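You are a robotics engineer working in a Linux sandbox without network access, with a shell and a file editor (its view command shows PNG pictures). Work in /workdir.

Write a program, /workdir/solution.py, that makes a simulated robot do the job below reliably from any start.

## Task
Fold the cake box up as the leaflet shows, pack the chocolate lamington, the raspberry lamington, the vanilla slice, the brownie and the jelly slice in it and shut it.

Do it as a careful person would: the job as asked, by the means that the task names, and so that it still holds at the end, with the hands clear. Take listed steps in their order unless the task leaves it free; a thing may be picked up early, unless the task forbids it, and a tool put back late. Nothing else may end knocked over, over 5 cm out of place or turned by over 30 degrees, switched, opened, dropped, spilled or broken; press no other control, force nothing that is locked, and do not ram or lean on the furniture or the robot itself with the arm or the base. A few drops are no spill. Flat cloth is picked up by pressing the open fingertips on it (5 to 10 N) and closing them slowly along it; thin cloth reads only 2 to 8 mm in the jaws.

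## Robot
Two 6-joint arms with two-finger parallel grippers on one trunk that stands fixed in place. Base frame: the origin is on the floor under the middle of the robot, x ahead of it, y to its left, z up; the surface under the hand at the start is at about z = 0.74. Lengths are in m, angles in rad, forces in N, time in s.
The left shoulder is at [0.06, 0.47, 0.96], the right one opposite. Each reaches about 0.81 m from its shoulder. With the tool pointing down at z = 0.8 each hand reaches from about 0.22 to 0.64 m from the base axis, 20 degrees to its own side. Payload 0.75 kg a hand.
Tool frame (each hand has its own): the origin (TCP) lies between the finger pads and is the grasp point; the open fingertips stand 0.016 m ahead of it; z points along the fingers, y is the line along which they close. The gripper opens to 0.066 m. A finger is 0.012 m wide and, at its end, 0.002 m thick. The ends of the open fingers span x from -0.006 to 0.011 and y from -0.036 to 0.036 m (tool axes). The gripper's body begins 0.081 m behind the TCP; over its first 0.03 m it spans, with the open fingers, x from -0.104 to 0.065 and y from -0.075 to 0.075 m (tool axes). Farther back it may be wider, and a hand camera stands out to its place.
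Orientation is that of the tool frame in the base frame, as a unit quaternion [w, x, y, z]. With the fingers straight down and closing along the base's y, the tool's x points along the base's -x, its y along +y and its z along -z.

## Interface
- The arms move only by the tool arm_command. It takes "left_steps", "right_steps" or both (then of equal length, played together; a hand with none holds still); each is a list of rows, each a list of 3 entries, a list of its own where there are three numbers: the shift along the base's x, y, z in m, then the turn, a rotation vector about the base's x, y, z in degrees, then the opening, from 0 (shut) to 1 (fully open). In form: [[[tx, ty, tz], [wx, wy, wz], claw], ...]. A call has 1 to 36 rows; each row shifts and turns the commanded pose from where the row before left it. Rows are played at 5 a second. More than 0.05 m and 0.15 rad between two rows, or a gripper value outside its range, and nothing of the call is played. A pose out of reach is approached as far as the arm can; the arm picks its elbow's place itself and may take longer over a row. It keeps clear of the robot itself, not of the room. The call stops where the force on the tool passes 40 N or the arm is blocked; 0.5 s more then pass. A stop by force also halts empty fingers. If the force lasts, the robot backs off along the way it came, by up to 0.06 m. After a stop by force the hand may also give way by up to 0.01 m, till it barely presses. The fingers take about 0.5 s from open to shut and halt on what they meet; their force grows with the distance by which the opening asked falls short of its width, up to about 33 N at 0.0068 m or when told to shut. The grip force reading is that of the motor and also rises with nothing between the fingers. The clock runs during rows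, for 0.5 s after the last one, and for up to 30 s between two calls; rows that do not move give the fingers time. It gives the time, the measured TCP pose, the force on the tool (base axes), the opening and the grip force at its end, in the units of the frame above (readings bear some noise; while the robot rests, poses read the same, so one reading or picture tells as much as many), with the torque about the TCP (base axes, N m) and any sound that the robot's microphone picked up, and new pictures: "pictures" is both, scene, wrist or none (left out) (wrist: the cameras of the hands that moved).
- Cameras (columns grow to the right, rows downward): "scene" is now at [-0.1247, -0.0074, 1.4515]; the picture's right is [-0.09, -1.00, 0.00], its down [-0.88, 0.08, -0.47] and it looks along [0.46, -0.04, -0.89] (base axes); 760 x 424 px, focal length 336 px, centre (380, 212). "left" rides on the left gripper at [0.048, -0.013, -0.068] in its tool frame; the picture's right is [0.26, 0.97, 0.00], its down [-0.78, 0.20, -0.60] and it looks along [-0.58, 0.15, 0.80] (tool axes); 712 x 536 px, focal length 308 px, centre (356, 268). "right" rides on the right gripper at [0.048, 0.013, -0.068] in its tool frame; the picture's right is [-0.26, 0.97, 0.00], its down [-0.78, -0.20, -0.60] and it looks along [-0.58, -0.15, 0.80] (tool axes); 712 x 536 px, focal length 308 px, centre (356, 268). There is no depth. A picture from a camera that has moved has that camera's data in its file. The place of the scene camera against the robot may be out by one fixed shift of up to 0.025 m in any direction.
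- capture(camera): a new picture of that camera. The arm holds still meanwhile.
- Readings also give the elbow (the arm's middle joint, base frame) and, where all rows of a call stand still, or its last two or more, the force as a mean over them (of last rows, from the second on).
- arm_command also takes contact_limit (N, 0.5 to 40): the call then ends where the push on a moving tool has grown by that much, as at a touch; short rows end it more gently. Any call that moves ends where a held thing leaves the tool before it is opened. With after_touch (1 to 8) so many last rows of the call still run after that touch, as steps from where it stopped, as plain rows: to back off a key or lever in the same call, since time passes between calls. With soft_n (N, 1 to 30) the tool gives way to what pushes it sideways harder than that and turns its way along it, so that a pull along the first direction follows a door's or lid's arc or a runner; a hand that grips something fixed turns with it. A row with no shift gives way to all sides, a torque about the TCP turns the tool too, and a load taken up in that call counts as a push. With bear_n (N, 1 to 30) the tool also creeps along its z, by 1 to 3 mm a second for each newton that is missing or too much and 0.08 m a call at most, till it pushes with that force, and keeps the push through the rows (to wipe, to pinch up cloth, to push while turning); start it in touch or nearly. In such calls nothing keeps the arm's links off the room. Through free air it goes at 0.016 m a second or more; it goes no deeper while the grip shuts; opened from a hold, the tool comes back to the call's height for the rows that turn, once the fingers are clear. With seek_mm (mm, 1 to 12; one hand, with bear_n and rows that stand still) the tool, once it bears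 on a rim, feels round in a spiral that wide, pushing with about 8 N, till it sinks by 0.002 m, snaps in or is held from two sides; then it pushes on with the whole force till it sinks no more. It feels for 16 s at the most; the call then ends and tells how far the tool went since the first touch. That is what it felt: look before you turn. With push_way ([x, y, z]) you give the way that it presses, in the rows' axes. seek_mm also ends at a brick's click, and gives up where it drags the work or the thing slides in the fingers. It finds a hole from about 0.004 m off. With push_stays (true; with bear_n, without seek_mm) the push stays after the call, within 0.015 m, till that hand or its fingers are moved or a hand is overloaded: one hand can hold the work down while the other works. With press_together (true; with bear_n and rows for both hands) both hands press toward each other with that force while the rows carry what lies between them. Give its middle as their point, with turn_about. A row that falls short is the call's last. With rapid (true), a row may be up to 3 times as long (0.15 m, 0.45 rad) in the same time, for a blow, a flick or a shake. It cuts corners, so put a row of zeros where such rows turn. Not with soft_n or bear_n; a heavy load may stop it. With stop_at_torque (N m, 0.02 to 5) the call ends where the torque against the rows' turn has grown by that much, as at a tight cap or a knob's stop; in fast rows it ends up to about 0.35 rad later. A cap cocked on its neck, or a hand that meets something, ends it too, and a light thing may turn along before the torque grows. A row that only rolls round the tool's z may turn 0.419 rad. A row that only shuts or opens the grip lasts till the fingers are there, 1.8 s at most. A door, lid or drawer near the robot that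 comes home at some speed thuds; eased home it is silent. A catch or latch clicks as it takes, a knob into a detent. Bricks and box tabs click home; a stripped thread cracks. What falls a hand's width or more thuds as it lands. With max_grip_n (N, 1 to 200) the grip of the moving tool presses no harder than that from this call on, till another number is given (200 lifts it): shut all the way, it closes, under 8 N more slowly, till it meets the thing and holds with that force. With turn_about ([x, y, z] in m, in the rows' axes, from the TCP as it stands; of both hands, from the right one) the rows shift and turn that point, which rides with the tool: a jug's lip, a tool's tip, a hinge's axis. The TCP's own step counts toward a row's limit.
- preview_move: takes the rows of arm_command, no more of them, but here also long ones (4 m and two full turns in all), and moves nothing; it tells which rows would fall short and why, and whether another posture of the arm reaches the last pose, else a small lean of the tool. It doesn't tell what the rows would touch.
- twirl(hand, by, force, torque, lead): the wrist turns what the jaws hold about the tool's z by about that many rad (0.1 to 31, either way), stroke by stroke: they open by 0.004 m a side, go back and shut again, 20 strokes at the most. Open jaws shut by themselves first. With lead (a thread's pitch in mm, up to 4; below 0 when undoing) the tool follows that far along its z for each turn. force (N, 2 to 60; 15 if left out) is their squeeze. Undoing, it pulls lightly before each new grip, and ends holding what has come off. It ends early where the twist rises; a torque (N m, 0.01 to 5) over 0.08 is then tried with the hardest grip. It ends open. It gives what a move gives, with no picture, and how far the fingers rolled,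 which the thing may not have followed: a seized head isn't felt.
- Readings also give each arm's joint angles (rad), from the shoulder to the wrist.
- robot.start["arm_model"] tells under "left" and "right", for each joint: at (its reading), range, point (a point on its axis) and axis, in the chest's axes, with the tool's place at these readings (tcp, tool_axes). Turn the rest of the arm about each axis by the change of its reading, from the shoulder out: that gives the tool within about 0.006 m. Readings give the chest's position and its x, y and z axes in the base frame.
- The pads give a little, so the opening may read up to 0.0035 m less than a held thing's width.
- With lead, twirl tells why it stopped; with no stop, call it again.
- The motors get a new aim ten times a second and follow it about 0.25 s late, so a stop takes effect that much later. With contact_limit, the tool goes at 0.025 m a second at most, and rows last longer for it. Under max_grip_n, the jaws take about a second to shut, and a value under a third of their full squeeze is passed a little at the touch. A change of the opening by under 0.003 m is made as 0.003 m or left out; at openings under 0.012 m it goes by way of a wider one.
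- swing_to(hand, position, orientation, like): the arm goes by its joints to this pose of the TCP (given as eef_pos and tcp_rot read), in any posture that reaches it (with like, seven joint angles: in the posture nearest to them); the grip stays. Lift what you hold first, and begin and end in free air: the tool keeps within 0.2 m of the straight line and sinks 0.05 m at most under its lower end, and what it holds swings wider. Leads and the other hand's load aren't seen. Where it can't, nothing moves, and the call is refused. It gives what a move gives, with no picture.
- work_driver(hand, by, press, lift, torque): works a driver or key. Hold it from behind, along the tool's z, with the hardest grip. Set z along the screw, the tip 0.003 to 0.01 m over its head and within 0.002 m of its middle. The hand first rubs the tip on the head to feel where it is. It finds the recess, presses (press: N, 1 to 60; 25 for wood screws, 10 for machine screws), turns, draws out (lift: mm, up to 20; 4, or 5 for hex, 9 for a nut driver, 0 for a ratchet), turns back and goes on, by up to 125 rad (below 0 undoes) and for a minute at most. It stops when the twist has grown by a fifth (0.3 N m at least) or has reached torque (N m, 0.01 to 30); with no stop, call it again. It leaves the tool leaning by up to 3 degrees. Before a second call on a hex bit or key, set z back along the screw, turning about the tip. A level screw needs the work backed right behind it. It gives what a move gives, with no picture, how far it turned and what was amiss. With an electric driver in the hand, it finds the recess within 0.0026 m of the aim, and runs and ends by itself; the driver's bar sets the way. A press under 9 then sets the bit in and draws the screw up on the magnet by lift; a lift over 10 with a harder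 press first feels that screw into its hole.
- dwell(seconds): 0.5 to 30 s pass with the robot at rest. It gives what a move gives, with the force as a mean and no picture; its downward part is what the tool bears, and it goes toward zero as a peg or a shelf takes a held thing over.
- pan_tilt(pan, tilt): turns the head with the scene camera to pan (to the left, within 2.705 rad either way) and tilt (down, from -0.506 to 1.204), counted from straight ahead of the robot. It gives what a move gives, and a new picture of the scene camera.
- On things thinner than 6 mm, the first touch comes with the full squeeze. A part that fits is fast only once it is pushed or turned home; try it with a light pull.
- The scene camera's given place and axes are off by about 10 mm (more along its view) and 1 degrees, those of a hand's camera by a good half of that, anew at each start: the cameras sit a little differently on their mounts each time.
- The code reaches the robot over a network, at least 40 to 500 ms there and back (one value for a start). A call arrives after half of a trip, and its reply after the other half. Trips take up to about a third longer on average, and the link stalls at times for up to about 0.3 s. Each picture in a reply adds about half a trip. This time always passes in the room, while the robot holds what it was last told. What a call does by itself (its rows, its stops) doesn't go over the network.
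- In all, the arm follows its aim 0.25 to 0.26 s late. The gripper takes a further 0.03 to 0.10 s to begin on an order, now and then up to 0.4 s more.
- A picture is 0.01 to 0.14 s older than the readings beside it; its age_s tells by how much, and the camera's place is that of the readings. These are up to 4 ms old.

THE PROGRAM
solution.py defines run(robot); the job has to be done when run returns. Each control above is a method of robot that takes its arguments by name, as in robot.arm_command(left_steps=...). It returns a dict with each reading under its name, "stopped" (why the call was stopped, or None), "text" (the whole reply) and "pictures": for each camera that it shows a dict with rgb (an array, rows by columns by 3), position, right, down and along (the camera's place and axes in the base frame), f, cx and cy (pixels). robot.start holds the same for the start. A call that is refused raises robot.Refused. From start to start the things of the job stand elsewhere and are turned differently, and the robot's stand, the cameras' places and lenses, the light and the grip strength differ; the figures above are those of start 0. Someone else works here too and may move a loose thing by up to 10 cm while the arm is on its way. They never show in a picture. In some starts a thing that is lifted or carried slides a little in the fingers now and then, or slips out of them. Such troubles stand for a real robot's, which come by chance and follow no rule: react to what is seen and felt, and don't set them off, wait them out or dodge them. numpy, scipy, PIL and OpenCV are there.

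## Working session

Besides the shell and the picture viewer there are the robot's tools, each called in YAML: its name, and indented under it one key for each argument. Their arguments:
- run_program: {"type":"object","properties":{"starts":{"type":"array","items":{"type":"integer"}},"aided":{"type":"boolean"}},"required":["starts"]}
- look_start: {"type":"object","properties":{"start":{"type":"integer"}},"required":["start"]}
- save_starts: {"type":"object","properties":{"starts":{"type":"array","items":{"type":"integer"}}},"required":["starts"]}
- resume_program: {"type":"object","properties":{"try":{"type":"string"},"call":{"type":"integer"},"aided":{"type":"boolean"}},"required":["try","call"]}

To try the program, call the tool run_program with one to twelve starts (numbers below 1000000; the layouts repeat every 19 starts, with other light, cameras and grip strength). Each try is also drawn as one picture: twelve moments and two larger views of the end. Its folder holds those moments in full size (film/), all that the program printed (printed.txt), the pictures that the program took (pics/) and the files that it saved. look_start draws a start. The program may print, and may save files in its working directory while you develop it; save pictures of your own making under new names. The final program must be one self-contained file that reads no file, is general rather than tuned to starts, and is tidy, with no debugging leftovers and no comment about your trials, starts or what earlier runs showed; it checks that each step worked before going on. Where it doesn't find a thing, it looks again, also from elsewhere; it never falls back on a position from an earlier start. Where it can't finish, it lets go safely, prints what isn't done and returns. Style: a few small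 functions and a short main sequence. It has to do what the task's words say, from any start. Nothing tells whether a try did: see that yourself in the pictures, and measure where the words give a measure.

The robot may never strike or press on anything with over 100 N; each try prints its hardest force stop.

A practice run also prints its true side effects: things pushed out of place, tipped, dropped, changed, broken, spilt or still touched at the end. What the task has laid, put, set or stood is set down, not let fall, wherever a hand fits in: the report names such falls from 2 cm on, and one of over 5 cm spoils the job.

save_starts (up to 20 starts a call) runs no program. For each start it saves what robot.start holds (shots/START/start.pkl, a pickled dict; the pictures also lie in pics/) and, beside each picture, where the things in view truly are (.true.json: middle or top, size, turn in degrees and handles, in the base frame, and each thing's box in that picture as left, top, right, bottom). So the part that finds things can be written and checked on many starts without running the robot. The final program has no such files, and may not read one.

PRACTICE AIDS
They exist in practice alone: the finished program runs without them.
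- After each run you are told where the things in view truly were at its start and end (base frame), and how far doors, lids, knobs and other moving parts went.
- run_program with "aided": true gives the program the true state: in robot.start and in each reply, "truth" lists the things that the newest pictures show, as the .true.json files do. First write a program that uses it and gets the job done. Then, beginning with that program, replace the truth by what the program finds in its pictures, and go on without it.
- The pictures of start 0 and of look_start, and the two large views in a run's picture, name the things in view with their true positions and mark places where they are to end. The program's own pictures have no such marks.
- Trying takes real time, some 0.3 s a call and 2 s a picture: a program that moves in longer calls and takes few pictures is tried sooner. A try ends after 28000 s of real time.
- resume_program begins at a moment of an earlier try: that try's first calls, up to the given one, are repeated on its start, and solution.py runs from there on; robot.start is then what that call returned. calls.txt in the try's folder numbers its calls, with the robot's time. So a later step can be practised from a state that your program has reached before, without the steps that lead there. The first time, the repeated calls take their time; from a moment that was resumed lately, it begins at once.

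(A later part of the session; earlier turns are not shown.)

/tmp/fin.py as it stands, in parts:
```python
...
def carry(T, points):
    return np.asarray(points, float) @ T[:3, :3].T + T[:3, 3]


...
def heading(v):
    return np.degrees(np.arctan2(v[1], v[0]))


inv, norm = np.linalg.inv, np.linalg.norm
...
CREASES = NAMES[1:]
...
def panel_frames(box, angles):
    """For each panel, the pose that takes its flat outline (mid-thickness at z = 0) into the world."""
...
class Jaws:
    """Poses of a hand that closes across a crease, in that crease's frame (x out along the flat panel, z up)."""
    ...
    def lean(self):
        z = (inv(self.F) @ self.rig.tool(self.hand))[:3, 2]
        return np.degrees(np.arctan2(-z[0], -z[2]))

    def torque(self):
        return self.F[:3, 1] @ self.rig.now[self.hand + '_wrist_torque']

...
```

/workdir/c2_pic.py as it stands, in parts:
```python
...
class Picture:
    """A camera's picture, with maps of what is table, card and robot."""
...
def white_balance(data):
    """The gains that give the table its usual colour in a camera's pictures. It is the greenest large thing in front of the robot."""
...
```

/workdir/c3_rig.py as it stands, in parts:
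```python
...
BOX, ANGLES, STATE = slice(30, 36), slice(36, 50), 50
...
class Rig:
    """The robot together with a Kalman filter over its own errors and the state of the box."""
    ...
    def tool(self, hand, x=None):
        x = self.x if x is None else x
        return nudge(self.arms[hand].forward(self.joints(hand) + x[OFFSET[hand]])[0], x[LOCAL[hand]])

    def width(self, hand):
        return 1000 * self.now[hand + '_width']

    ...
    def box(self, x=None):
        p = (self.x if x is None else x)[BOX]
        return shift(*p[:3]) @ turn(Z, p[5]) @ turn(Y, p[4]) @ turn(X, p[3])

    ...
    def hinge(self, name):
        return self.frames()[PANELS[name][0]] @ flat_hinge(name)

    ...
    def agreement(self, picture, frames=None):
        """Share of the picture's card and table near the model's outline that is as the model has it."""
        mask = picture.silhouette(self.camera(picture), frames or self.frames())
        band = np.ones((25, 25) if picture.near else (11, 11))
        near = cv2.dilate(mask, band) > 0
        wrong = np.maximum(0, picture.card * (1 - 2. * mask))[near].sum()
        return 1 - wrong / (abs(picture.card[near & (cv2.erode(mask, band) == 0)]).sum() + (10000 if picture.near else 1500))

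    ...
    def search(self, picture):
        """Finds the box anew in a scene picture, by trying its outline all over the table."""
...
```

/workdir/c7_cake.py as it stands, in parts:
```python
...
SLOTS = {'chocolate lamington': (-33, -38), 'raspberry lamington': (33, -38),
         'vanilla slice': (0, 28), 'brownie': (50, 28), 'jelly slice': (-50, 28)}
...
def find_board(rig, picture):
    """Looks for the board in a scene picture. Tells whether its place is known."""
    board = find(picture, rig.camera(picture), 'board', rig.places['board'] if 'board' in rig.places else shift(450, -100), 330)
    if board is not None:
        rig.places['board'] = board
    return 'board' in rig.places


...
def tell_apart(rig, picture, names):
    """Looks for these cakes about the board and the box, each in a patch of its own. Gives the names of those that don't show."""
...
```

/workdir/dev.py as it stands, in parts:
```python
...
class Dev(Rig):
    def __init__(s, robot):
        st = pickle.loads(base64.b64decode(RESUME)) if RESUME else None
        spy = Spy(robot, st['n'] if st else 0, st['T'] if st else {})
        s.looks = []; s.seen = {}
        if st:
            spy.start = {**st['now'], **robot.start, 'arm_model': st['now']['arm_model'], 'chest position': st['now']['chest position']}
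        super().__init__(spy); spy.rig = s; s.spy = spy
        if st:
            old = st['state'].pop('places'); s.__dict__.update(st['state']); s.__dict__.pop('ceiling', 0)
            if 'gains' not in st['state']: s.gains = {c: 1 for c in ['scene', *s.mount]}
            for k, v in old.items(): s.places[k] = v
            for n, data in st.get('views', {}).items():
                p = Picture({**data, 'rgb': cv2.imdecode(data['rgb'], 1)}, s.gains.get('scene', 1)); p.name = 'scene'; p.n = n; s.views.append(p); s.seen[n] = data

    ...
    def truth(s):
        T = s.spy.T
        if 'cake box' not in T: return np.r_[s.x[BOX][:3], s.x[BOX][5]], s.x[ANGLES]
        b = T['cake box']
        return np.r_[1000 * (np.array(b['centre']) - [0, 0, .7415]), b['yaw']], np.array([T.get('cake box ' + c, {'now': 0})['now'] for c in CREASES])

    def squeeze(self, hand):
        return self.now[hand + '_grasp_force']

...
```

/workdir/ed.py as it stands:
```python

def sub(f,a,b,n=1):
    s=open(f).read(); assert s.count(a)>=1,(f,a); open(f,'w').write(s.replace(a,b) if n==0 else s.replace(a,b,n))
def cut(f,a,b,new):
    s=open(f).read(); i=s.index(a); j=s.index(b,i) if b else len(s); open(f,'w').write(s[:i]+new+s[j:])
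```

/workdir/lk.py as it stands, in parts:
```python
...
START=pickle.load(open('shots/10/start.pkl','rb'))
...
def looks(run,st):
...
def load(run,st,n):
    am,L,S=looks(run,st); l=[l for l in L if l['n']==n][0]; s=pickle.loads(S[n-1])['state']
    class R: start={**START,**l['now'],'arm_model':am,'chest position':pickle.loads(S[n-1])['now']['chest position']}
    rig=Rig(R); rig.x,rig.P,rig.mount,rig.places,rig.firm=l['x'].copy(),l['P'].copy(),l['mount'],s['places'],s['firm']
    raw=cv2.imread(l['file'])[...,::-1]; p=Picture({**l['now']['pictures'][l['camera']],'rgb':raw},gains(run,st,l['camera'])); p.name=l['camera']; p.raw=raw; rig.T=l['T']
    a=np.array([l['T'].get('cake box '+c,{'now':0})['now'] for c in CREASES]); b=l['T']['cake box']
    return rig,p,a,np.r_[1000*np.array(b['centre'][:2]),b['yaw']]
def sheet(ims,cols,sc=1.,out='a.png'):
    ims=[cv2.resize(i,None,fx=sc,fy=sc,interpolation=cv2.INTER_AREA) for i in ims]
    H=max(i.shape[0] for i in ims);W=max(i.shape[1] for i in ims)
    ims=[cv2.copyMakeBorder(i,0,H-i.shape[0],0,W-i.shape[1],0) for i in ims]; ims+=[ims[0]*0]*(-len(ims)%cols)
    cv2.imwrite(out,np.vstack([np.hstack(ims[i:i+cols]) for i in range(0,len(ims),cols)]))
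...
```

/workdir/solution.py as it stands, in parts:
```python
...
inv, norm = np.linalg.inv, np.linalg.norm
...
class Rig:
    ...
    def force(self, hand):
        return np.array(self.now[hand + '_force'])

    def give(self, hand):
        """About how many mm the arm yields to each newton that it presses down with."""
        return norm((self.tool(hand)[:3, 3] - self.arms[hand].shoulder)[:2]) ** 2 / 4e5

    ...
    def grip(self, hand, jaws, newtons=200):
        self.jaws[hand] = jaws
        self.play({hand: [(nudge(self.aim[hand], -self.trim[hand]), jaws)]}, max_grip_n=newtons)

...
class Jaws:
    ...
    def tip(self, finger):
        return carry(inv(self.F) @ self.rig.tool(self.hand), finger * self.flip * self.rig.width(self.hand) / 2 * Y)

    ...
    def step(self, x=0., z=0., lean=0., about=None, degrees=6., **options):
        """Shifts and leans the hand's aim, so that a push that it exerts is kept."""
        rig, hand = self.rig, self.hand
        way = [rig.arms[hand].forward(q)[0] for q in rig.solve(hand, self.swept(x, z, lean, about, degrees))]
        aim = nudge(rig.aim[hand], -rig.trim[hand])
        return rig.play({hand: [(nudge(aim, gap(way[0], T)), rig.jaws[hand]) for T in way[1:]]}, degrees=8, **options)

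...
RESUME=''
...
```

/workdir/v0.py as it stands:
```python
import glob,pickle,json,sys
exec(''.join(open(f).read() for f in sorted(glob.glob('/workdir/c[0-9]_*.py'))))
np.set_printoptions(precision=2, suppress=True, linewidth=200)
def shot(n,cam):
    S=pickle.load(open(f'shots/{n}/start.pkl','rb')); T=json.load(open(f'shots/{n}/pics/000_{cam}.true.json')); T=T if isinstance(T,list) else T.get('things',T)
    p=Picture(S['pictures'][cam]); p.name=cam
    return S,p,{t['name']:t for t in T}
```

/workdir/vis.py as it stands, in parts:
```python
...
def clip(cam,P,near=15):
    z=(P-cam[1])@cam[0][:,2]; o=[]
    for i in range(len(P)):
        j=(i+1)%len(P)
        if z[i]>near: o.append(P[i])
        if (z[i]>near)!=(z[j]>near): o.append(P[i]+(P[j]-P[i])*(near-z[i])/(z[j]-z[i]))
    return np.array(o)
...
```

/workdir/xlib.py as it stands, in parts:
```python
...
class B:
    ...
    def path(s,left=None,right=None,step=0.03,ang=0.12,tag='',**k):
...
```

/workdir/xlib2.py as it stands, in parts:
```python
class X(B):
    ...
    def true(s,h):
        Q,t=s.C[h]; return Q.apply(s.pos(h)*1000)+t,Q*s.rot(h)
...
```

```bash
cd /workdir && cat > /tmp/a.py <<'EOF'
exec(open('lk.py').read())
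ims=[]
for n in (1001,1018,1042,1056):
    S=pickle.load(open(f'shots/{n}/start.pkl','rb')); T={t['name']:t for t in json.load(open(f'shots/{n}/pics/000_scene.true.json'))['things']}
    b=np.array([T[c]['box'] for c in SLOTS if c in T]); cx,cy=int((b[:,0].min()+b[:,2].max())/2),int((b[:,1].min()+b[:,3].max())/2)
    ims.append(cv2.resize(np.ascontiguousarray(S['pictures']['scene']['rgb'][cy-80:cy+70,cx-90:cx+90,::-1]),None,fx=2,fy=2))
sheet(ims,4)
EOF
python3 /tmp/a.py; cat > t13.py <<'EOF'
from lk import *
from multiprocessing import Pool
def one(a):
    run,st=a; am,L,S=looks(run,st); out=[]
    for i,l in enumerate(L):
        if l['file'] is None or i+1>=len(L) or l['n']-1 not in S or i%2: continue
        try:
            rig,p,a,b=load(run,st,l['n'])
            nxt=pickle.loads(S[l['n']])['state']; rig.x=nxt['x']; rig.mount=nxt['mount']
        except Exception as e: continue
        q=Picture({**l['now']['pictures'][l['camera']],'rgb':p.raw}); q.name=p.name
        out.append((run,st,l['n'],rig.agreement(q),rig.agreement(p),p.near))
    return out
if __name__=='__main__':
    R=np.array(sum(Pool(2).map(one,[(67,s) for s in (6,19,22,26,28,29,31,33,34,37)]+[(70,s) for s in (13,2,39,42,43,46,49,54,55,44,45)]),[]))
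    for near in (0,1):
        A=R[R[:,5]==near]; print(len(A),np.percentile(A[:,3],[1,3,10,50]).round(3).tolist(),np.percentile(A[:,4],[1,3,10,50]).round(3).tolist())
    print('worse',[(int(r[0]),int(r[1]),int(r[2]),round(r[3],2),round(r[4],2)) for r in R.tolist() if r[4]<r[3]-.04])
    print('better',[(int(r[0]),int(r[1]),int(r[2]),round(r[3],2),round(r[4],2)) for r in R.tolist() if r[4]>r[3]+.04])
EOF
time python3 t13.py
```

```text
589 [0.034, 0.353, 0.823, 0.969] [0.037, 0.344, 0.824, 0.968]
943 [0.864, 0.891, 0.922, 0.971] [0.858, 0.886, 0.923, 0.97]
worse [(67, 19, 644, 0.98, 0.92), (67, 31, 733, 0.73, 0.67), (70, 46, 742, 0.99, 0.94), (70, 46, 752, 0.99, 0.95), (70, 54, 670, 0.91, 0.82)]
better [(70, 39, 296, 0.89, 0.94), (70, 39, 533, 0.92, 0.97), (70, 43, 591, 0.92, 0.97)]
real	1m24.624s
user	2m8.478s
sys	0m2.939s
```

View /workdir/a.png

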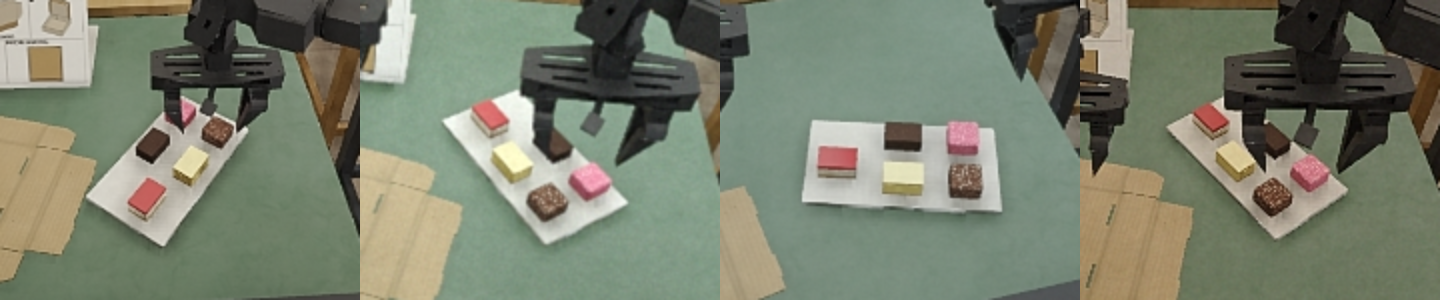

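```bash
cd /workdir && cat > /tmp/a.py <<'EOF'
exec(open('lk.py').read())
np.set_printoptions(precision=2)
n=1042
S=pickle.load(open(f'shots/{n}/start.pkl','rb')); T={t['name']:t for t in json.load(open(f'shots/{n}/pics/000_scene.true.json'))['things']}
class R: start=S
rig=Rig(R); d=S['pictures']['scene']; p=Picture(d,white_balance(d)); p.name='scene'; rig.x[BOX][:2]=420,250
rig.search(p); find_board(rig,p); print(tell_apart(rig,p,list(SLOTS)))
for c in SLOTS: print(c,rig.places[c][:3,3]-1000*np.array(T[c]['centre'])+[0,0,740])
print(rig.places['board'][:2,3]-1000*np.array(T['cake board']['centre'][:2]))
EOF
python3 /tmp/a.py; grep -n "STEP lock_front" -A12 runs/070_start49/log.txt | cut -c1-2500 | head -30; cat runs/070_start55/calls.txt | sed -n '492,502p' | cut -c1-150
```

```text
[]
chocolate lamington [ -4.88   9.96 -14.  ]
raspberry lamington [ -8.18   9.36 -14.  ]
vanilla slice [ -1.77   7.27 -13.  ]
brownie [-24.74  14.7  -12.  ]
jelly slice [ -3.48   6.67 -13.  ]
[-3.09 10.07]
38:STEP lock_front () 243
39-arrange [401.2 357.2] -> [401.2 357.2] 1 [0]
40- <245 s0.99 b-4,8 y1 LID=0~-5> <246 l1.00 b-4,8 y1 LID=0~-5>lock  [248](0,-175,106 w66 g0 F-3,1,0 b-4,8,0 y1 LFE=80 FW=52) [254](3,-50,64 w65 g0 F-0,-1,5 b-4,46,-1 y2 RS=81 RFE=107 LFE=107 FW=92 WT=61 IW=9) [255](3,-46,50 w62 g0 F-2,-1,16 b-4,47,-1 y2 RS=83 LS=83 WT=50 IW=41) [256](1,-37,51 w59 g0 F3,-3,-1 b-5,54,-1 y2 RFE=105 LFE=105 WT=56 IW=32) [257](1,-39,45 w60 g3 F-2,3,19 b-5,54,-1 y2 RFE=103 LFE=103 WT=41 IW=59) [258](-0,-37,47 w59 g0 F-0,-1,2 b-6,55,-1 y2 RFE=100 WT=51 IW=46) [259](0,-41,39 w60 g1 F2,1,4 b-5,55,-1 y2 RS=85 LS=85 RFE=91 LFE=91 FW=88 WT=60 IW=54) [260](-1,-46,31 w53 g1 F3,-0,7 b-7,52,-1 y1 RFE=89 WT=64 IW=68) [261](-2,-51,25 w44 g1 F2,1,5 b-8,48,-1 y1 RS=87 LS=87 WT=65 IW=81) [262](-3,-58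,20 w34 g1 F0,-0,5 b-8,34,0 y1 WT=70) [263](-4,-66,15 w20 g2 F2,-1,3 b-9,28,0 y2 IW=95) [264](-4,-73,14 w11 g10 F1,2,6 b-10,26,0 y2 FW=90 IW=108)rock  [266](-4,-76,13 w12 g33 F3,0,10 b-10,25,-1 y2 RS=88 LS=88 WT=74) [268](-6,-77,13 w12 g32 F2,-1,8 b-10,24,-1 y2 )press  [278](-5,-72,62 w66 g0 F-2,3,21 b-6,22,0 y2 RS=85 LS=85 RFE=84 LFE=84 FW=51 WT=40 IW=75)press  [283](-5,-69,56 w66 g0 F-2,4,30 b-6,22,-1 y2 RS=91 LS=91 RFE=88 LFE=88 FW=53 IW=82)judge 901:55,51,55 885:70,72,107 839:59,58,75 826:57,52,34 589:54,38,5
41- <286 s0.97 l0.98 b0,10 y1 RS=85~80 LS=84~85 RFE=84~79 LFE=83~81 FW=53~55 WT=41~51 IW=63~55 BW=-0~4 LID=0~-5>
42:STEP lock_front () 286
492 1007.8 s arm_command
493 1012.1 s arm_command
494 1012.4 s capture
495 1015.2 s arm_command
496 1016.2 s arm_command
497 1017.1 s arm_command
498 1018.1 s arm_command
499 1018.4 s capture
500 1024.8 s arm_command
501 1025.1 s capture
502 1030.1 s capture
```

```bash
cd /workdir && for s in 13 2 39 42 43 46 49 54 55 44 45; do echo -n "$s: "; grep -h "lock  " runs/070_start$s/log.txt | python3 -c "
import sys,re
for l in sys.stdin:
    i=l.index('rock') if 'rock' in l else l.index('press')
    a=l[:i].split(' [')[-3:]; print(re.sub(r' y-?\d+ | (RS|LS|RFE|LFE)=\d+',' ',' ['.join(a)+l[i:].split('judge')[0]))
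"; done; cat w2.py
```

```text
13: 311](-2,-60,16 w22 g11 F-0,3,16 b3,24,-1 WT=94 IW=68) [312](1,-68,16 w20 g28 F-0,5,18 b5,18,-1 WT=86 IW=78) [315](-4,-75,12 w8 g28 F2,-2,2 b2,17,0 FW=90 WT=72 IW=108)rock  [316](-4,-76,11 w12 g33 F3,-2,7 b2,16,-1 WT=78 IW=102) [318](-4,-75,10 w12 g33 F3,-1,6 b2,18,0 )  [326] heard: click, click

2: 265](-5,-66,14 w22 g3 F3,-2,3 b-2,28,-1 RS=89  FW=89 WT=87 IW=78) [266](-5,-77,14 w17 g15 F6,-1,-0 b-1,19,-1 WT=78 IW=91) [269](-7,-79,14 w9 g15 F0,1,-0 b-3,21,0 WT=72 IW=108)rock  [270](-7,-81,14 w12 g21 F4,-2,2 b-3,20,0 FW=90 WT=75 IW=105) [272](-6,-80,14 w12 g22 F4,-3,1 b-3,20,0 )  [281] heard: click, click

39: 249](-4,-74,17 w21 g29 F6,-2,3 b3,8,-1 WT=92 IW=70) [252](-6,-78,18 w17 g26 F4,-3,1 b2,6,-1 FW=90 WT=76 IW=92) [254](-6,-79,18 w8 g18 F3,-3,1 b1,9,0 WT=72 IW=108)rock  [255](-6,-80,18 w11 g33 F4,-2,5 b1,9,0 WT=78 IW=102) [257](-6,-80,18 w12 g33 F5,-3,4 b1,9,0 )  [266] heard: click, click

42: 43: 46: 237](-1,-70,19 w20 g30 F1,-2,2 b-8,21,0 WT=88 IW=75) [239](-1,-70,19 w18 g26 F1,-1,2 b-8,22,0 WT=81 IW=85) [241](-1,-71,20 w8 g33 F1,-0,0 b-8,26,0 FW=90 WT=72 IW=109)rock  [242](-1,-74,19 w12 g33 F2,3,19 b-8,24,-1 WT=78 IW=102) [244](-1,-74,19 w12 g33 F-0,-0,4 b-8,24,0 )  [254] heard: click, click

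49: 262](-3,-58,20 w34 g1 F0,-0,5 b-8,34,0 WT=70) [263](-4,-66,15 w20 g2 F2,-1,3 b-9,28,0 IW=95) [264](-4,-73,14 w11 g10 F1,2,6 b-10,26,0 FW=90 IW=108)rock  [266](-4,-76,13 w12 g33 F3,0,10 b-10,25,-1 RS=88  WT=74) [268](-6,-77,13 w12 g32 F2,-1,8 b-10,24,-1 )press  [278](-5,-72,62 w66 g0 F-2,3,21 b-6,22,0 RS=85    FW=51 WT=40 IW=75)press  [283](-5,-69,56 w66 g0 F-2,4,30 b-6,22,-1 RS=91    FW=53 IW=82)
54: 304](-5,-74,17 w20 g24 F4,-2,2 b4,8,-1 WT=89 IW=74) [307](-7,-76,17 w17 g20 F1,-1,1 b3,6,0 FW=90 WT=78 IW=90) [309](-6,-77,17 w8 g22 F2,-3,-1 b3,10,0 WT=72 IW=109)rock  [310](-6,-78,17 w11 g26 F4,-4,5 b3,10,0 WT=78 IW=102)  [312] heard: click, click

55: 44: 45: from lk import *
import re
def tab(run,st,a,b,step=1):
    S=pickle.load(open(f'runs/{run:03d}_start{st}/states.pkl','rb')); out=[]
    for n in range(a,b+1,step):
        if n not in S: continue
        s=pickle.loads(S[n]); T=s['T']; A=np.array([T.get('cake box '+c,{'now':0})['now'] for c in CREASES])
        p=carry(panel_frames(np.eye(4),A)['inner wall'],(50,-208.7,0))
        out.append(f"{n}:{A[6]:.1f}/{A[7]:.0f} y{p[1]:.1f} z{p[2]:.1f} w{1000*s['now']['left_width']:.0f}")
    print(st,' | '.join(out))
if __name__=='__main__':
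    run=int(sys.argv[1])
    for st in map(int,sys.argv[2:]):
        t=open(f'runs/{run:03d}_start{st}/log.txt').read(); m=re.search(r'rock\s+\[(\d+)\]',t)
        if m: n=int(m[1]); tab(run,st,n-1,n+14)Traceback (most recent call last):
  File "<string>", line 4, in <module>
    i=l.index('rock') if 'rock' in l else l.index('press')
                                          ~~~~~~~^^^^^^^^^
ValueError: substring not found
Traceback (most recent call last):
  File "<string>", line 4, in <module>
    i=l.index('rock') if 'rock' in l else l.index('press')
                                          ~~~~~~~^^^^^^^^^
ValueError: substring not found
Traceback (most recent call last):
  File "<string>", line 4, in <module>
    i=l.index('rock') if 'rock' in l else l.index('press')
                                          ~~~~~~~^^^^^^^^^
ValueError: substring not found
Traceback (most recent call last):
  File "<string>", line 4, in <module>
    i=l.index('rock') if 'rock' in l else l.index('press')
                                          ~~~~~~~^^^^^^^^^
ValueError: substring not found
Traceback (most recent call last):
  File "<string>", line 4, in <module>
    i=l.index('rock') if 'rock' in l else l.index('press')
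                                          ~~~~~~~^^^^^^^^^
ValueError: substring not found
```

```bash
cd /workdir && python3 w2.py 70 13 2 39 46 54 49 | cut -c1-420; for s in 42 43 55 44 45; do echo -n "$s: "; grep -A4 "STEP lock_front" runs/070_start$s/log.txt | tr '\n' ' ' | python3 -c "
import sys,re
l=sys.stdin.read(); l=l.split('judge')[0]; i=l.index('heard'); print(re.sub(r' y-?\d+ | (RS|LS|RFE|LFE)=\d+',' ',l[i-260:]))
"; done
```

```text
13 315:90.0/72 y-90.0 z4.4 w8 | 316:90.5/78 y-90.0 z3.7 w12 | 317:89.6/78 y-88.8 z3.8 w18 | 318:90.5/78 y-90.0 z3.7 w12 | 319:89.6/78 y-88.8 z3.8 w26 | 320:89.6/78 y-88.8 z3.8 w26 | 321:89.6/78 y-88.8 z3.8 w66 | 322:89.6/78 y-88.8 z3.8 w66 | 323:89.6/78 y-88.8 z3.8 w66 | 324:89.6/78 y-88.8 z3.8 w66 | 325:89.6/78 y-88.8 z3.8 w66 | 326:89.6/80 y-88.9 z3.5 w66 | 327:89.5/82 y-88.9 z3.4 w66 | 328:89.5/84 y-88.8 z3.1 w66 
2 269:90.0/72 y-89.9 z4.5 w9 | 270:90.5/75 y-89.9 z4.1 w12 | 271:89.7/75 y-88.8 z4.2 w18 | 272:90.5/76 y-90.0 z4.0 w12 | 273:89.7/75 y-88.8 z4.1 w26 | 274:89.7/75 y-88.8 z4.1 w26 | 275:89.7/75 y-88.8 z4.1 w66 | 276:89.7/75 y-88.8 z4.1 w66 | 277:89.7/75 y-88.8 z4.1 w66 | 278:89.7/75 y-88.8 z4.1 w66 | 279:89.7/75 y-88.8 z4.1 w66 | 280:89.6/78 y-88.8 z3.9 w65 | 281:89.5/81 y-88.9 z3.5 w65 | 282:89.5/83 y-88.8 z3.3 w66 |
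39 254:90.2/72 y-89.9 z4.5 w8 | 255:90.5/78 y-90.0 z3.7 w11 | 256:89.6/78 y-88.8 z3.8 w17 | 257:90.5/79 y-90.0 z3.6 w12 | 258:89.6/79 y-88.8 z3.7 w25 | 259:89.6/79 y-88.8 z3.7 w25 | 260:89.6/79 y-88.8 z3.7 w66 | 261:89.6/79 y-88.8 z3.7 w66 | 262:89.6/79 y-88.8 z3.7 w66 | 263:89.6/79 y-88.8 z3.7 w66 | 264:89.6/79 y-88.8 z3.7 w66 | 265:89.6/80 y-88.8 z3.5 w66 | 266:89.5/82 y-88.9 z3.4 w66 | 267:89.6/85 y-88.8 z2.9 w66 
46 241:90.1/72 y-89.9 z4.5 w8 | 242:90.5/78 y-90.0 z3.7 w12 | 243:89.6/79 y-88.7 z3.7 w18 | 244:90.5/79 y-90.0 z3.6 w12 | 245:89.6/79 y-88.8 z3.7 w26 | 246:89.6/79 y-88.8 z3.7 w26 | 247:89.6/79 y-88.8 z3.7 w66 | 248:89.6/79 y-88.8 z3.7 w66 | 249:89.6/79 y-88.8 z3.7 w66 | 250:89.6/79 y-88.8 z3.7 w66 | 251:89.6/79 y-88.8 z3.7 w66 | 252:89.6/79 y-88.8 z3.7 w66 | 253:89.6/79 y-88.8 z3.7 w66 | 254:89.6/82 y-88.9 z3.3 w66 
54 309:90.3/72 y-90.0 z4.5 w8 | 310:90.5/78 y-90.0 z3.7 w11 | 311:89.6/79 y-88.8 z3.7 w17 | 312:90.5/79 y-90.0 z3.5 w12 | 313:89.6/79 y-88.8 z3.7 w26 | 314:89.6/79 y-88.8 z3.7 w26 | 315:89.6/79 y-88.8 z3.7 w66 | 316:89.6/79 y-88.8 z3.7 w66 | 317:89.6/79 y-88.8 z3.7 w66 | 318:89.6/79 y-88.8 z3.7 w66 | 319:89.6/79 y-88.8 z3.7 w66 | 320:89.6/79 y-88.8 z3.7 w66 | 321:89.6/79 y-88.8 z3.7 w66 | 322:89.6/79 y-88.8 z3.7 w66 
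49 265:90.2/71 y-90.0 z4.5 w9 | 266:90.5/74 y-90.0 z4.2 w12 | 267:89.8/72 y-88.8 z4.5 w18 | 268:90.5/72 y-90.0 z4.4 w12 | 269:89.0/65 y-77.6 z7.2 w26 | 270:88.6/61 y-71.3 z10.0 w26 | 271:58.7/41 y-73.0 z69.0 w66 | 272:52.9/41 y-80.0 z71.2 w66 | 273:52.9/41 y-80.0 z71.2 w66 | 274:51.0/43 y-79.4 z65.0 w66 | 275:50.8/43 y-79.5 z64.4 w66 | 276:51.2/40 y-79.2 z63.5 w66 | 277:51.2/40 y-79.1 z63.0 w66 | 278:51.3/40 y-78.8 z
42: he held thing left the tool; the commanded pose is now the measured one  [244](-5,-63,16 w21 g28 F-7,2,11 b-1,22,-1 FW=89 WT=93 IW=68) [245](-1,-70,16 w20 g30 F0,6,18 b1,16,-1 WT=88 IW=75) [248](-9,-80,11 w9 g17 F0,-1,2 b-4,12,0 WT=72 IW=108)  [249] heard: click, click 
43: 3,2,13 b-13,24,-1 IW=63) [293](2,-70,17 w22 g25 F1,4,21 b-10,16,-1 ) [296](-4,-75,12 w21 g22 F0,-1,6 b-14,12,-1 WT=87 IW=77) [298](-6,-76,10 w18 g19 F-1,-0,4 b-15,12,-1 WT=79 IW=89) [300](-7,-76,10 w10 g14 F0,-1,3 b-16,16,0 WT=69 IW=109)  [301] heard: click, click rock  [301](-6,-77,9 w12 g25 F5,-4,5 b-16,17,-1 FW=90 WT=80 IW=101)press  [313](-7,-72,55 w65 g0 F4,-2,25 b-16,17,-1 WT=90 IW=89)
55:  b-10,25,-1 WT=97 IW=48) [282](-2,-63,15 w23 g6 F2,3,12 b-10,24,-1 IW=63) [283](-3,-76,15 w23 g27 F5,-0,3 b-11,12,-1 ) [286](-4,-77,15 w16 g21 F-3,1,1 b-12,14,0 WT=76 IW=93) [288](-3,-77,15 w9 g17 F0,0,0 b-11,18,0 FW=90 WT=72 IW=108)  [289] heard: click, click rock  [289](-3,-79,14 w12 g27 F4,-2,5 b-12,17,-1 WT=80 IW=101)press  [303](-5,-75,56 w66 g0 F1,1,24 b-12,17,0 WT=91 IW=88)
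44: F-1,5,21 b6,16,-1 IW=72) [302](-3,-74,12 w19 g21 F1,0,5 b3,13,-1 WT=80 IW=88) [304](-5,-74,11 w8 g21 F0,-1,4 b1,17,0 FW=90 WT=72 IW=108)rock  [305](-5,-76,10 w12 g21 F5,-3,9 b1,17,-1 WT=78 IW=102) [307](-6,-75,9 w12 g22 F1,-1,4 b1,19,0 )  [317] heard: click, click press  [320](-8,-68,55 w66 g0 F7,-3,22 b1,19,-1 WT=89 IW=90)
45: ow 2 (left hand): the held thing left the tool; the commanded pose is now the measured one  [313](-4,-75,12 w10 g2 F1,-1,5 b2,13,0 FW=90 WT=74 IW=106)rock  [315](-4,-76,11 w11 g28 F5,-4,10 b2,14,-1 ) [317](-5,-72,9 w12 g28 F3,-1,6 b1,18,0 )  [327] heard: click, click press  [329](-7,-66,56 w66 g1 F1,-1,20 b1,17,0 RFE=91  WT=84 IW=96)
--
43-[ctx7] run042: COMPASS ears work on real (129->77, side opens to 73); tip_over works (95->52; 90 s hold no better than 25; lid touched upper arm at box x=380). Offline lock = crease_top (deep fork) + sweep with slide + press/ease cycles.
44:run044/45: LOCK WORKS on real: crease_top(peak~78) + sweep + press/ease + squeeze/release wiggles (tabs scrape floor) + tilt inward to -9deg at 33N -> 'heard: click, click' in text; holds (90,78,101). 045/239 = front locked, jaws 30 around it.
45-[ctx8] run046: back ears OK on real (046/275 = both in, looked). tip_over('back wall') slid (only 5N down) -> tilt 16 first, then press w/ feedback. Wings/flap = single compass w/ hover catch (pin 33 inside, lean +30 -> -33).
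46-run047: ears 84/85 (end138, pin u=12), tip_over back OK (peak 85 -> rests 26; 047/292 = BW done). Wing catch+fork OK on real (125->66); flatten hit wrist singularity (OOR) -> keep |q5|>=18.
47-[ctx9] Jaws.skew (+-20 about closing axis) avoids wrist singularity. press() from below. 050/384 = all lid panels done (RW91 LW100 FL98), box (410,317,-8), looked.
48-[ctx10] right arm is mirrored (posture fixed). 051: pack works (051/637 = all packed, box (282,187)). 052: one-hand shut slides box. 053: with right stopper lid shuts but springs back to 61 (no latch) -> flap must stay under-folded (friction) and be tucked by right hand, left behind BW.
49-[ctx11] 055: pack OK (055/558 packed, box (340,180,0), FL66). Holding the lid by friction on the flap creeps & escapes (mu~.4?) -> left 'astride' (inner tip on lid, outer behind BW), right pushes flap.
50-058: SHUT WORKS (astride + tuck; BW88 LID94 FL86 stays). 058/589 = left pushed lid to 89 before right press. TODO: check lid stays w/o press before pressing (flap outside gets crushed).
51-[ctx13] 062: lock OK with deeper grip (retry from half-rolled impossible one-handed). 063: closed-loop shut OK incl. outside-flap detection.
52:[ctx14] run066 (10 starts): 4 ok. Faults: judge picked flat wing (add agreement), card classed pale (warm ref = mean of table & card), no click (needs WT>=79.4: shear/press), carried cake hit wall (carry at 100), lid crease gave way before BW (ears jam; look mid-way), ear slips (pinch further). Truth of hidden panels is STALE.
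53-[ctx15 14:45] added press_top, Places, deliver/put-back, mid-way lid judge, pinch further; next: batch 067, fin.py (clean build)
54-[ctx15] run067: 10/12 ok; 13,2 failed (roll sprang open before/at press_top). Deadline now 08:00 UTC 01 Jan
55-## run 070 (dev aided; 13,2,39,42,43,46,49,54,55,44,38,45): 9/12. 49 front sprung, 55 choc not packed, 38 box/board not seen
```

```bash
cd /workdir && cat > w7.py <<'EOF'
from lk import *
import re
def tab(run,st,a,b):
    S=pickle.load(open(f'runs/{run:03d}_start{st}/states.pkl','rb')); am=looks(run,st)[0]; out=[]
    for n in range(a,b+1):
        if n not in S: continue
        s=pickle.loads(S[n]); T=s['T']; A=np.array([T.get('cake box '+c,{'now':0})['now'] for c in CREASES])
        class R: start={**START,**s['now']}
        rig=Rig(R); rig.x=s['state']['x']; h=Jaws(rig,lambda: rig.hinge('front wall'),camera_side=(-1,0,0))
        p=carry(panel_frames(np.eye(4),A)['inner wall'],(50,-208.7,0)); L=inv(rig.box())@rig.tool('left')
        out.append(f"{n}:WT{A[7]:.0f} z{p[2]:.1f} L{h.lean():.1f} h{L[2,3]:.1f} yaw{heading(L[:3,1]*np.sign(L[1,1]))-90-T['cake box']['yaw']+rig.x[BOX][5]:.0f} w{rig.width('left'):.0f} T{h.torque():.2f}")
    print(st,' | '.join(out))
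run=int(sys.argv[1])
for st in map(int,sys.argv[2:]):
    t=open(f'runs/{run:03d}_start{st}/log.txt').read(); m=re.search(r'rock\s+\[(\d+)\]',t)
    if m: n=int(m[1]); tab(run,st,n-1,n+2)
EOF
python3 w7.py 70 13 2 39 46 54 49 43 55 44 45
```

```text
13 315:WT72 z4.4 L-1.8 h11.6 yaw0 w8 T0.16 | 316:WT78 z3.7 L-10.8 h10.9 yaw-0 w12 T1.70 | 317:WT78 z3.8 L-11.2 h10.6 yaw0 w18 T0.02 | 318:WT78 z3.7 L-10.9 h10.2 yaw1 w12 T1.28
2 269:WT72 z4.5 L-2.3 h14.1 yaw-1 w9 T-0.09 | 270:WT75 z4.1 L-10.7 h14.1 yaw-2 w12 T1.14 | 271:WT75 z4.2 L-11.2 h14.3 yaw-1 w18 T0.06 | 272:WT76 z4.0 L-11.1 h14.1 yaw-1 w12 T0.83
39 254:WT72 z4.5 L-2.6 h17.9 yaw0 w8 T0.27 | 255:WT78 z3.7 L-10.5 h17.6 yaw0 w11 T1.37 | 256:WT78 z3.8 L-10.9 h17.9 yaw1 w17 T0.01 | 257:WT79 z3.6 L-11.0 h17.9 yaw0 w12 T1.22
46 241:WT72 z4.5 L-1.6 h19.6 yaw-1 w8 T0.17 | 242:WT78 z3.7 L-11.3 h18.5 yaw-1 w12 T1.35 | 243:WT79 z3.7 L-11.5 h18.6 yaw-1 w18 T0.03 | 244:WT79 z3.6 L-11.5 h18.7 yaw-1 w12 T1.05
54 309:WT72 z4.5 L-2.3 h17.1 yaw0 w8 T0.27 | 310:WT78 z3.7 L-10.8 h16.9 yaw0 w11 T1.37 | 311:WT79 z3.7 L-11.3 h16.8 yaw0 w17 T-0.06 | 312:WT79 z3.5 L-11.3 h16.9 yaw0 w12 T0.73
49 265:WT71 z4.5 L-2.2 h13.9 yaw-1 w9 T0.24 | 266:WT74 z4.2 L-10.9 h13.2 yaw-2 w12 T1.51 | 267:WT72 z4.5 L-11.2 h13.1 yaw-1 w18 T0.03 | 268:WT72 z4.4 L-10.9 h12.5 yaw-1 w12 T1.28
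43 300:WT69 z4.8 L-1.7 h10.0 yaw0 w10 T0.24 | 301:WT80 z3.5 L-10.7 h9.1 yaw-0 w12 T1.41 | 302:WT79 z3.6 L-10.9 h8.0 yaw0 w26 T0.07 | 303:WT79 z3.6 L-0.2 h18.9 yaw-0 w26 T-0.08
55 288:WT72 z4.4 L-1.6 h15.3 yaw0 w9 T0.06 | 289:WT80 z3.5 L-11.3 h14.0 yaw-0 w12 T1.34 | 290:WT80 z3.6 L-11.3 h14.0 yaw-0 w26 T0.09 | 291:WT80 z3.6 L-0.3 h17.8 yaw1 w26 T-0.12
44 304:WT72 z4.5 L-1.2 h10.8 yaw0 w8 T0.02 | 305:WT78 z3.7 L-11.1 h9.9 yaw-0 w12 T1.15 | 306:WT78 z3.8 L-11.1 h8.9 yaw0 w18 T-0.03 | 307:WT79 z3.6 L-10.9 h8.8 yaw-0 w12 T0.80
45 314:WT74 z4.3 L-1.5 h11.7 yaw1 w8 T0.21 | 315:WT75 z4.1 L-10.3 h11.1 yaw0 w11 T1.53 | 316:WT74 z4.2 L-10.9 h9.6 yaw1 w18 T0.07 | 317:WT75 z4.1 L-10.5 h9.3 yaw0 w12 T1.18
```

```bash
cd /workdir && cat > mk.py <<'EOF'
# usage: mk.py [run start call]...   builds solution.py for experiments (optionally with states of earlier tries)
import sys,glob,pickle,base64,os
L=[]; a=sys.argv[1:]
for run,start,call in zip(a[::3],a[1::3],a[2::3]):
    d=f'runs/{int(run):03d}_start{start}'; S=pickle.loads(pickle.load(open(d+'/states.pkl','rb'))[int(call)])
    if os.path.exists(d+'/views.pkl'): V=pickle.load(open(d+'/views.pkl','rb')); S['views']={n:V[n] for n in S['vn']}
    L.append(S); print(d)
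st=base64.b64encode(pickle.dumps(L)).decode() if L else ''
s=''.join(open(f).read() for f in sorted(glob.glob('c[0-9]_*.py')))
open('solution.py','w').write(s+f'\nRESUME={st!r}\n'+open('dev.py').read()+open('exp.py').read())
import solution
EOF
cat > /tmp/e.py <<'EOF'
from ed import *
sub('dev.py',"st = pickle.loads(base64.b64decode(RESUME)) if RESUME else None","st = min(pickle.loads(base64.b64decode(RESUME)), key=lambda S: sum(norm(np.subtract(S['now'][k], robot.start[k])) for k in ('left_eef_pos', 'right_eef_pos', 'left_tcp_rot'))) if RESUME else None")
EOF
PYTHONPATH=/workdir python3 /tmp/e.py
cat > exp.py <<'EOF'

def show(rig, hand):
    A = rig.truth()[1]; p = carry(panel_frames(np.eye(4), A)['inner wall'], (50, -208.7, 0))
    print(f"{rig.spy.n}: FW{A[6]:.1f} WT{A[7]:.1f} y{p[1]:.1f} z{p[2]:.2f} L{hand.lean():.1f} h{hand.tip(-1)[2]:.1f} w{rig.width('left'):.1f} g{rig.squeeze('left'):.0f} T{hand.torque():.2f} Fz{rig.force('left')[2]:.0f} bz{rig.truth()[0][2]:.0f}", rig.clicked)

def trial(rig):
    hand = Jaws(rig, lambda: rig.hinge('front wall'), camera_side=(-1, 0, 0))
    show(rig, hand)
    hand.step(z=np.clip(9 - rig.force('left')[2], -3, 3) * -rig.give('left'), lean=-11 - hand.lean(), degrees=3); show(rig, hand)
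    for lean in (-14, -17, -20, -23, -26):
        hand.step(z=np.clip(9 - rig.force('left')[2], -3, 3) * -rig.give('left'), lean=lean - hand.lean(), degrees=3); show(rig, hand)
    rig.grip('left', rig.width('left') + 14); show(rig, hand)
EOF
python3 mk.py 70 49 265 70 45 314 70 2 269
```

```text
runs/070_start49
runs/070_start45
runs/070_start2
```

resume_program:
  try: "070_start49"
  call: 265
  aided: true

```text
start 49: the program ran to its end; ended at 518 s after 7 calls; force stops 0; side effects: none; picture: runs/076_start49/film.png
truly, at the start (base frame, m): cake box middle [0.4, 0.2, 0.741], turned -11.0 degrees; chocolate lamington middle [0.451, -0.136, 0.764], turned -54.0 degrees; cake box inside top [0.401, 0.202, 0.743], turned -11.0 degrees; raspberry lamington middle [0.496, -0.199, 0.764], turned -54.0 degrees; vanilla slice middle [0.519, -0.086, 0.763], turned -54.0 degrees; brownie middle [0.565, -0.149, 0.762], turned -54.0 degrees; jelly slice middle [0.606, -0.052, 0.763], turned -54.0 degrees; cake board middle [0.542, -0.117, 0.745], turned -54.0 degrees; cake box inner wall middle [0.366, 0.021, 0.741], turned to -0.0 degrees (shut 90.0, open 0.0); cake box wall top middle [0.371, 0.05, 0.741], turned to -0.0 degrees (shut 90.0, open 0.0); cake box front wall middle [0.377, 0.079, 0.741], turned to -0.0 degrees (shut 90.0, open 0.0); cake box right front ear middle [0.493, 0.057, 0.741], turned to -0.0 degrees (shut 90.0, open 0.0); cake box left front ear middle [0.261, 0.102, 0.741], turned to -0.0 degrees (shut 90.0, open 0.0); cake box left side middle [0.284, 0.222, 0.741], turned to 0.0 degrees (shut 90.0, open 0.0); cake box left back ear middle [0.308, 0.343, 0.741], turned to 0.0 degrees (shut 90.0, open 0.0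); cake box right side middle [0.516, 0.177, 0.741], turned to 0.0 degrees (shut 90.0, open 0.0)
truly, at the end (base frame, m): cake box middle [0.39, 0.382, 0.742], turned 3.0 degrees; chocolate lamington middle [0.451, -0.136, 0.764], turned -54.0 degrees; cake box inside top [0.39, 0.384, 0.743], turned 3.0 degrees; raspberry lamington middle [0.496, -0.199, 0.764], turned -54.0 degrees; vanilla slice middle [0.519, -0.086, 0.763], turned -54.0 degrees; brownie middle [0.565, -0.149, 0.762], turned -54.0 degrees; jelly slice middle [0.606, -0.052, 0.763], turned -54.0 degrees; cake box inner wall middle [0.394, 0.292, 0.77], turned to 101.1 degrees (shut 90.0, open 0.0); cake box front wall middle [0.395, 0.285, 0.768], turned to 89.6 degrees (shut 90.0, open 0.0); cake box wall top middle [0.394, 0.289, 0.795], turned to 78.0 degrees (shut 90.0, open 0.0); cake box right front ear middle [0.457, 0.292, 0.769], turned to 89.6 degrees (shut 90.0, open 0.0); cake box left front ear middle [0.332, 0.286, 0.769], turned to 89.6 degrees (shut 90.0, open 0.0); cake box right side middle [0.482, 0.386, 0.768], turned to 88.8 degrees (shut 90.0, open 0.0); cake box left side middle [0.298, 0.378, 0.768], turned to 88.8 degrees (shut 90.0, open 0.0); cake box back wall middle [0.384, 0.505, 0.742], turned to -0.1 degrees (shut 90.0, open 0.0); cake box right back ear middle [0.477, 0.509, 0.768], turned to -0.9 degrees (shut 90.0, open 0.0)
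truly, parts that move: cake box inner wall turns from 90 (shut) to 0 (open) degrees: -0 at the start, -0 to 109.1 on the way, 101.1 at the end; cake box wall top turns from 90 (shut) to 0 (open) degrees: -0 at the start, -0 to 79.3 on the way, 78 at the end; cake box front wall turns from 90 (shut) to 0 (open) degrees: -0 at the start, -0 to 92.5 on the way, 89.6 at the end; cake box right front ear turns from 90 (shut) to 0 (open) degrees: -0 at the start, -16.9 to 132.1 on the way, 89.6 at the end; cake box left front ear turns from 90 (shut) to 0 (open) degrees: -0 at the start, -12.5 to 134.4 on the way, 89.6 at the end; cake box left side turns from 90 (shut) to 0 (open) degrees: 0 at the start, -0.1 to 139.8 on the way, 88.8 at the end; cake box left back ear turns from 90 (shut) to 0 (open) degrees: 0 at the start, -10.6 to 1 on the way, -1 at the end; cake box right side turns from 90 (shut) to 0 (open) degrees: 0 at the start, -0.1 to 141.7 on the way, 88.8 at the end
17:53:29
265: FW90.2 WT71.1 y-90.0 z4.55 L-2.2 h12.2 w8.6 g16 T0.23 Fz6 bz-1 False
266: FW90.5 WT73.5 y-90.0 z4.23 L-10.9 h10.4 w11.7 g33 T1.46 Fz11 bz-1 False
267: FW90.5 WT74.8 y-90.0 z4.08 L-13.8 h9.7 w13.6 g33 T1.71 Fz9 bz-1 False
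268: FW90.5 WT75.8 y-90.0 z3.96 L-17.1 h8.9 w16.3 g33 T1.76 Fz7 bz0 False
269: FW90.5 WT76.6 y-89.9 z3.87 L-20.1 h9.0 w18.3 g33 T1.93 Fz9 bz0 False
270: FW90.5 WT77.8 y-90.0 z3.72 L-22.9 h10.2 w20.0 g33 T2.06 Fz11 bz1 False
271: FW90.5 WT79.3 y-90.1 z3.55 L-26.1 h10.7 w22.4 g32 T2.23 Fz12 bz2 False
272: FW89.6 WT78.0 y-88.8 z3.82 L-26.4 h3.7 w36.3 g0 T0.09 Fz2 bz0 True
RS=89 LS=89 RFE=90 LFE=90 FW=90 WT=78 IW=101 real 9 cpu 1 calls 272
```

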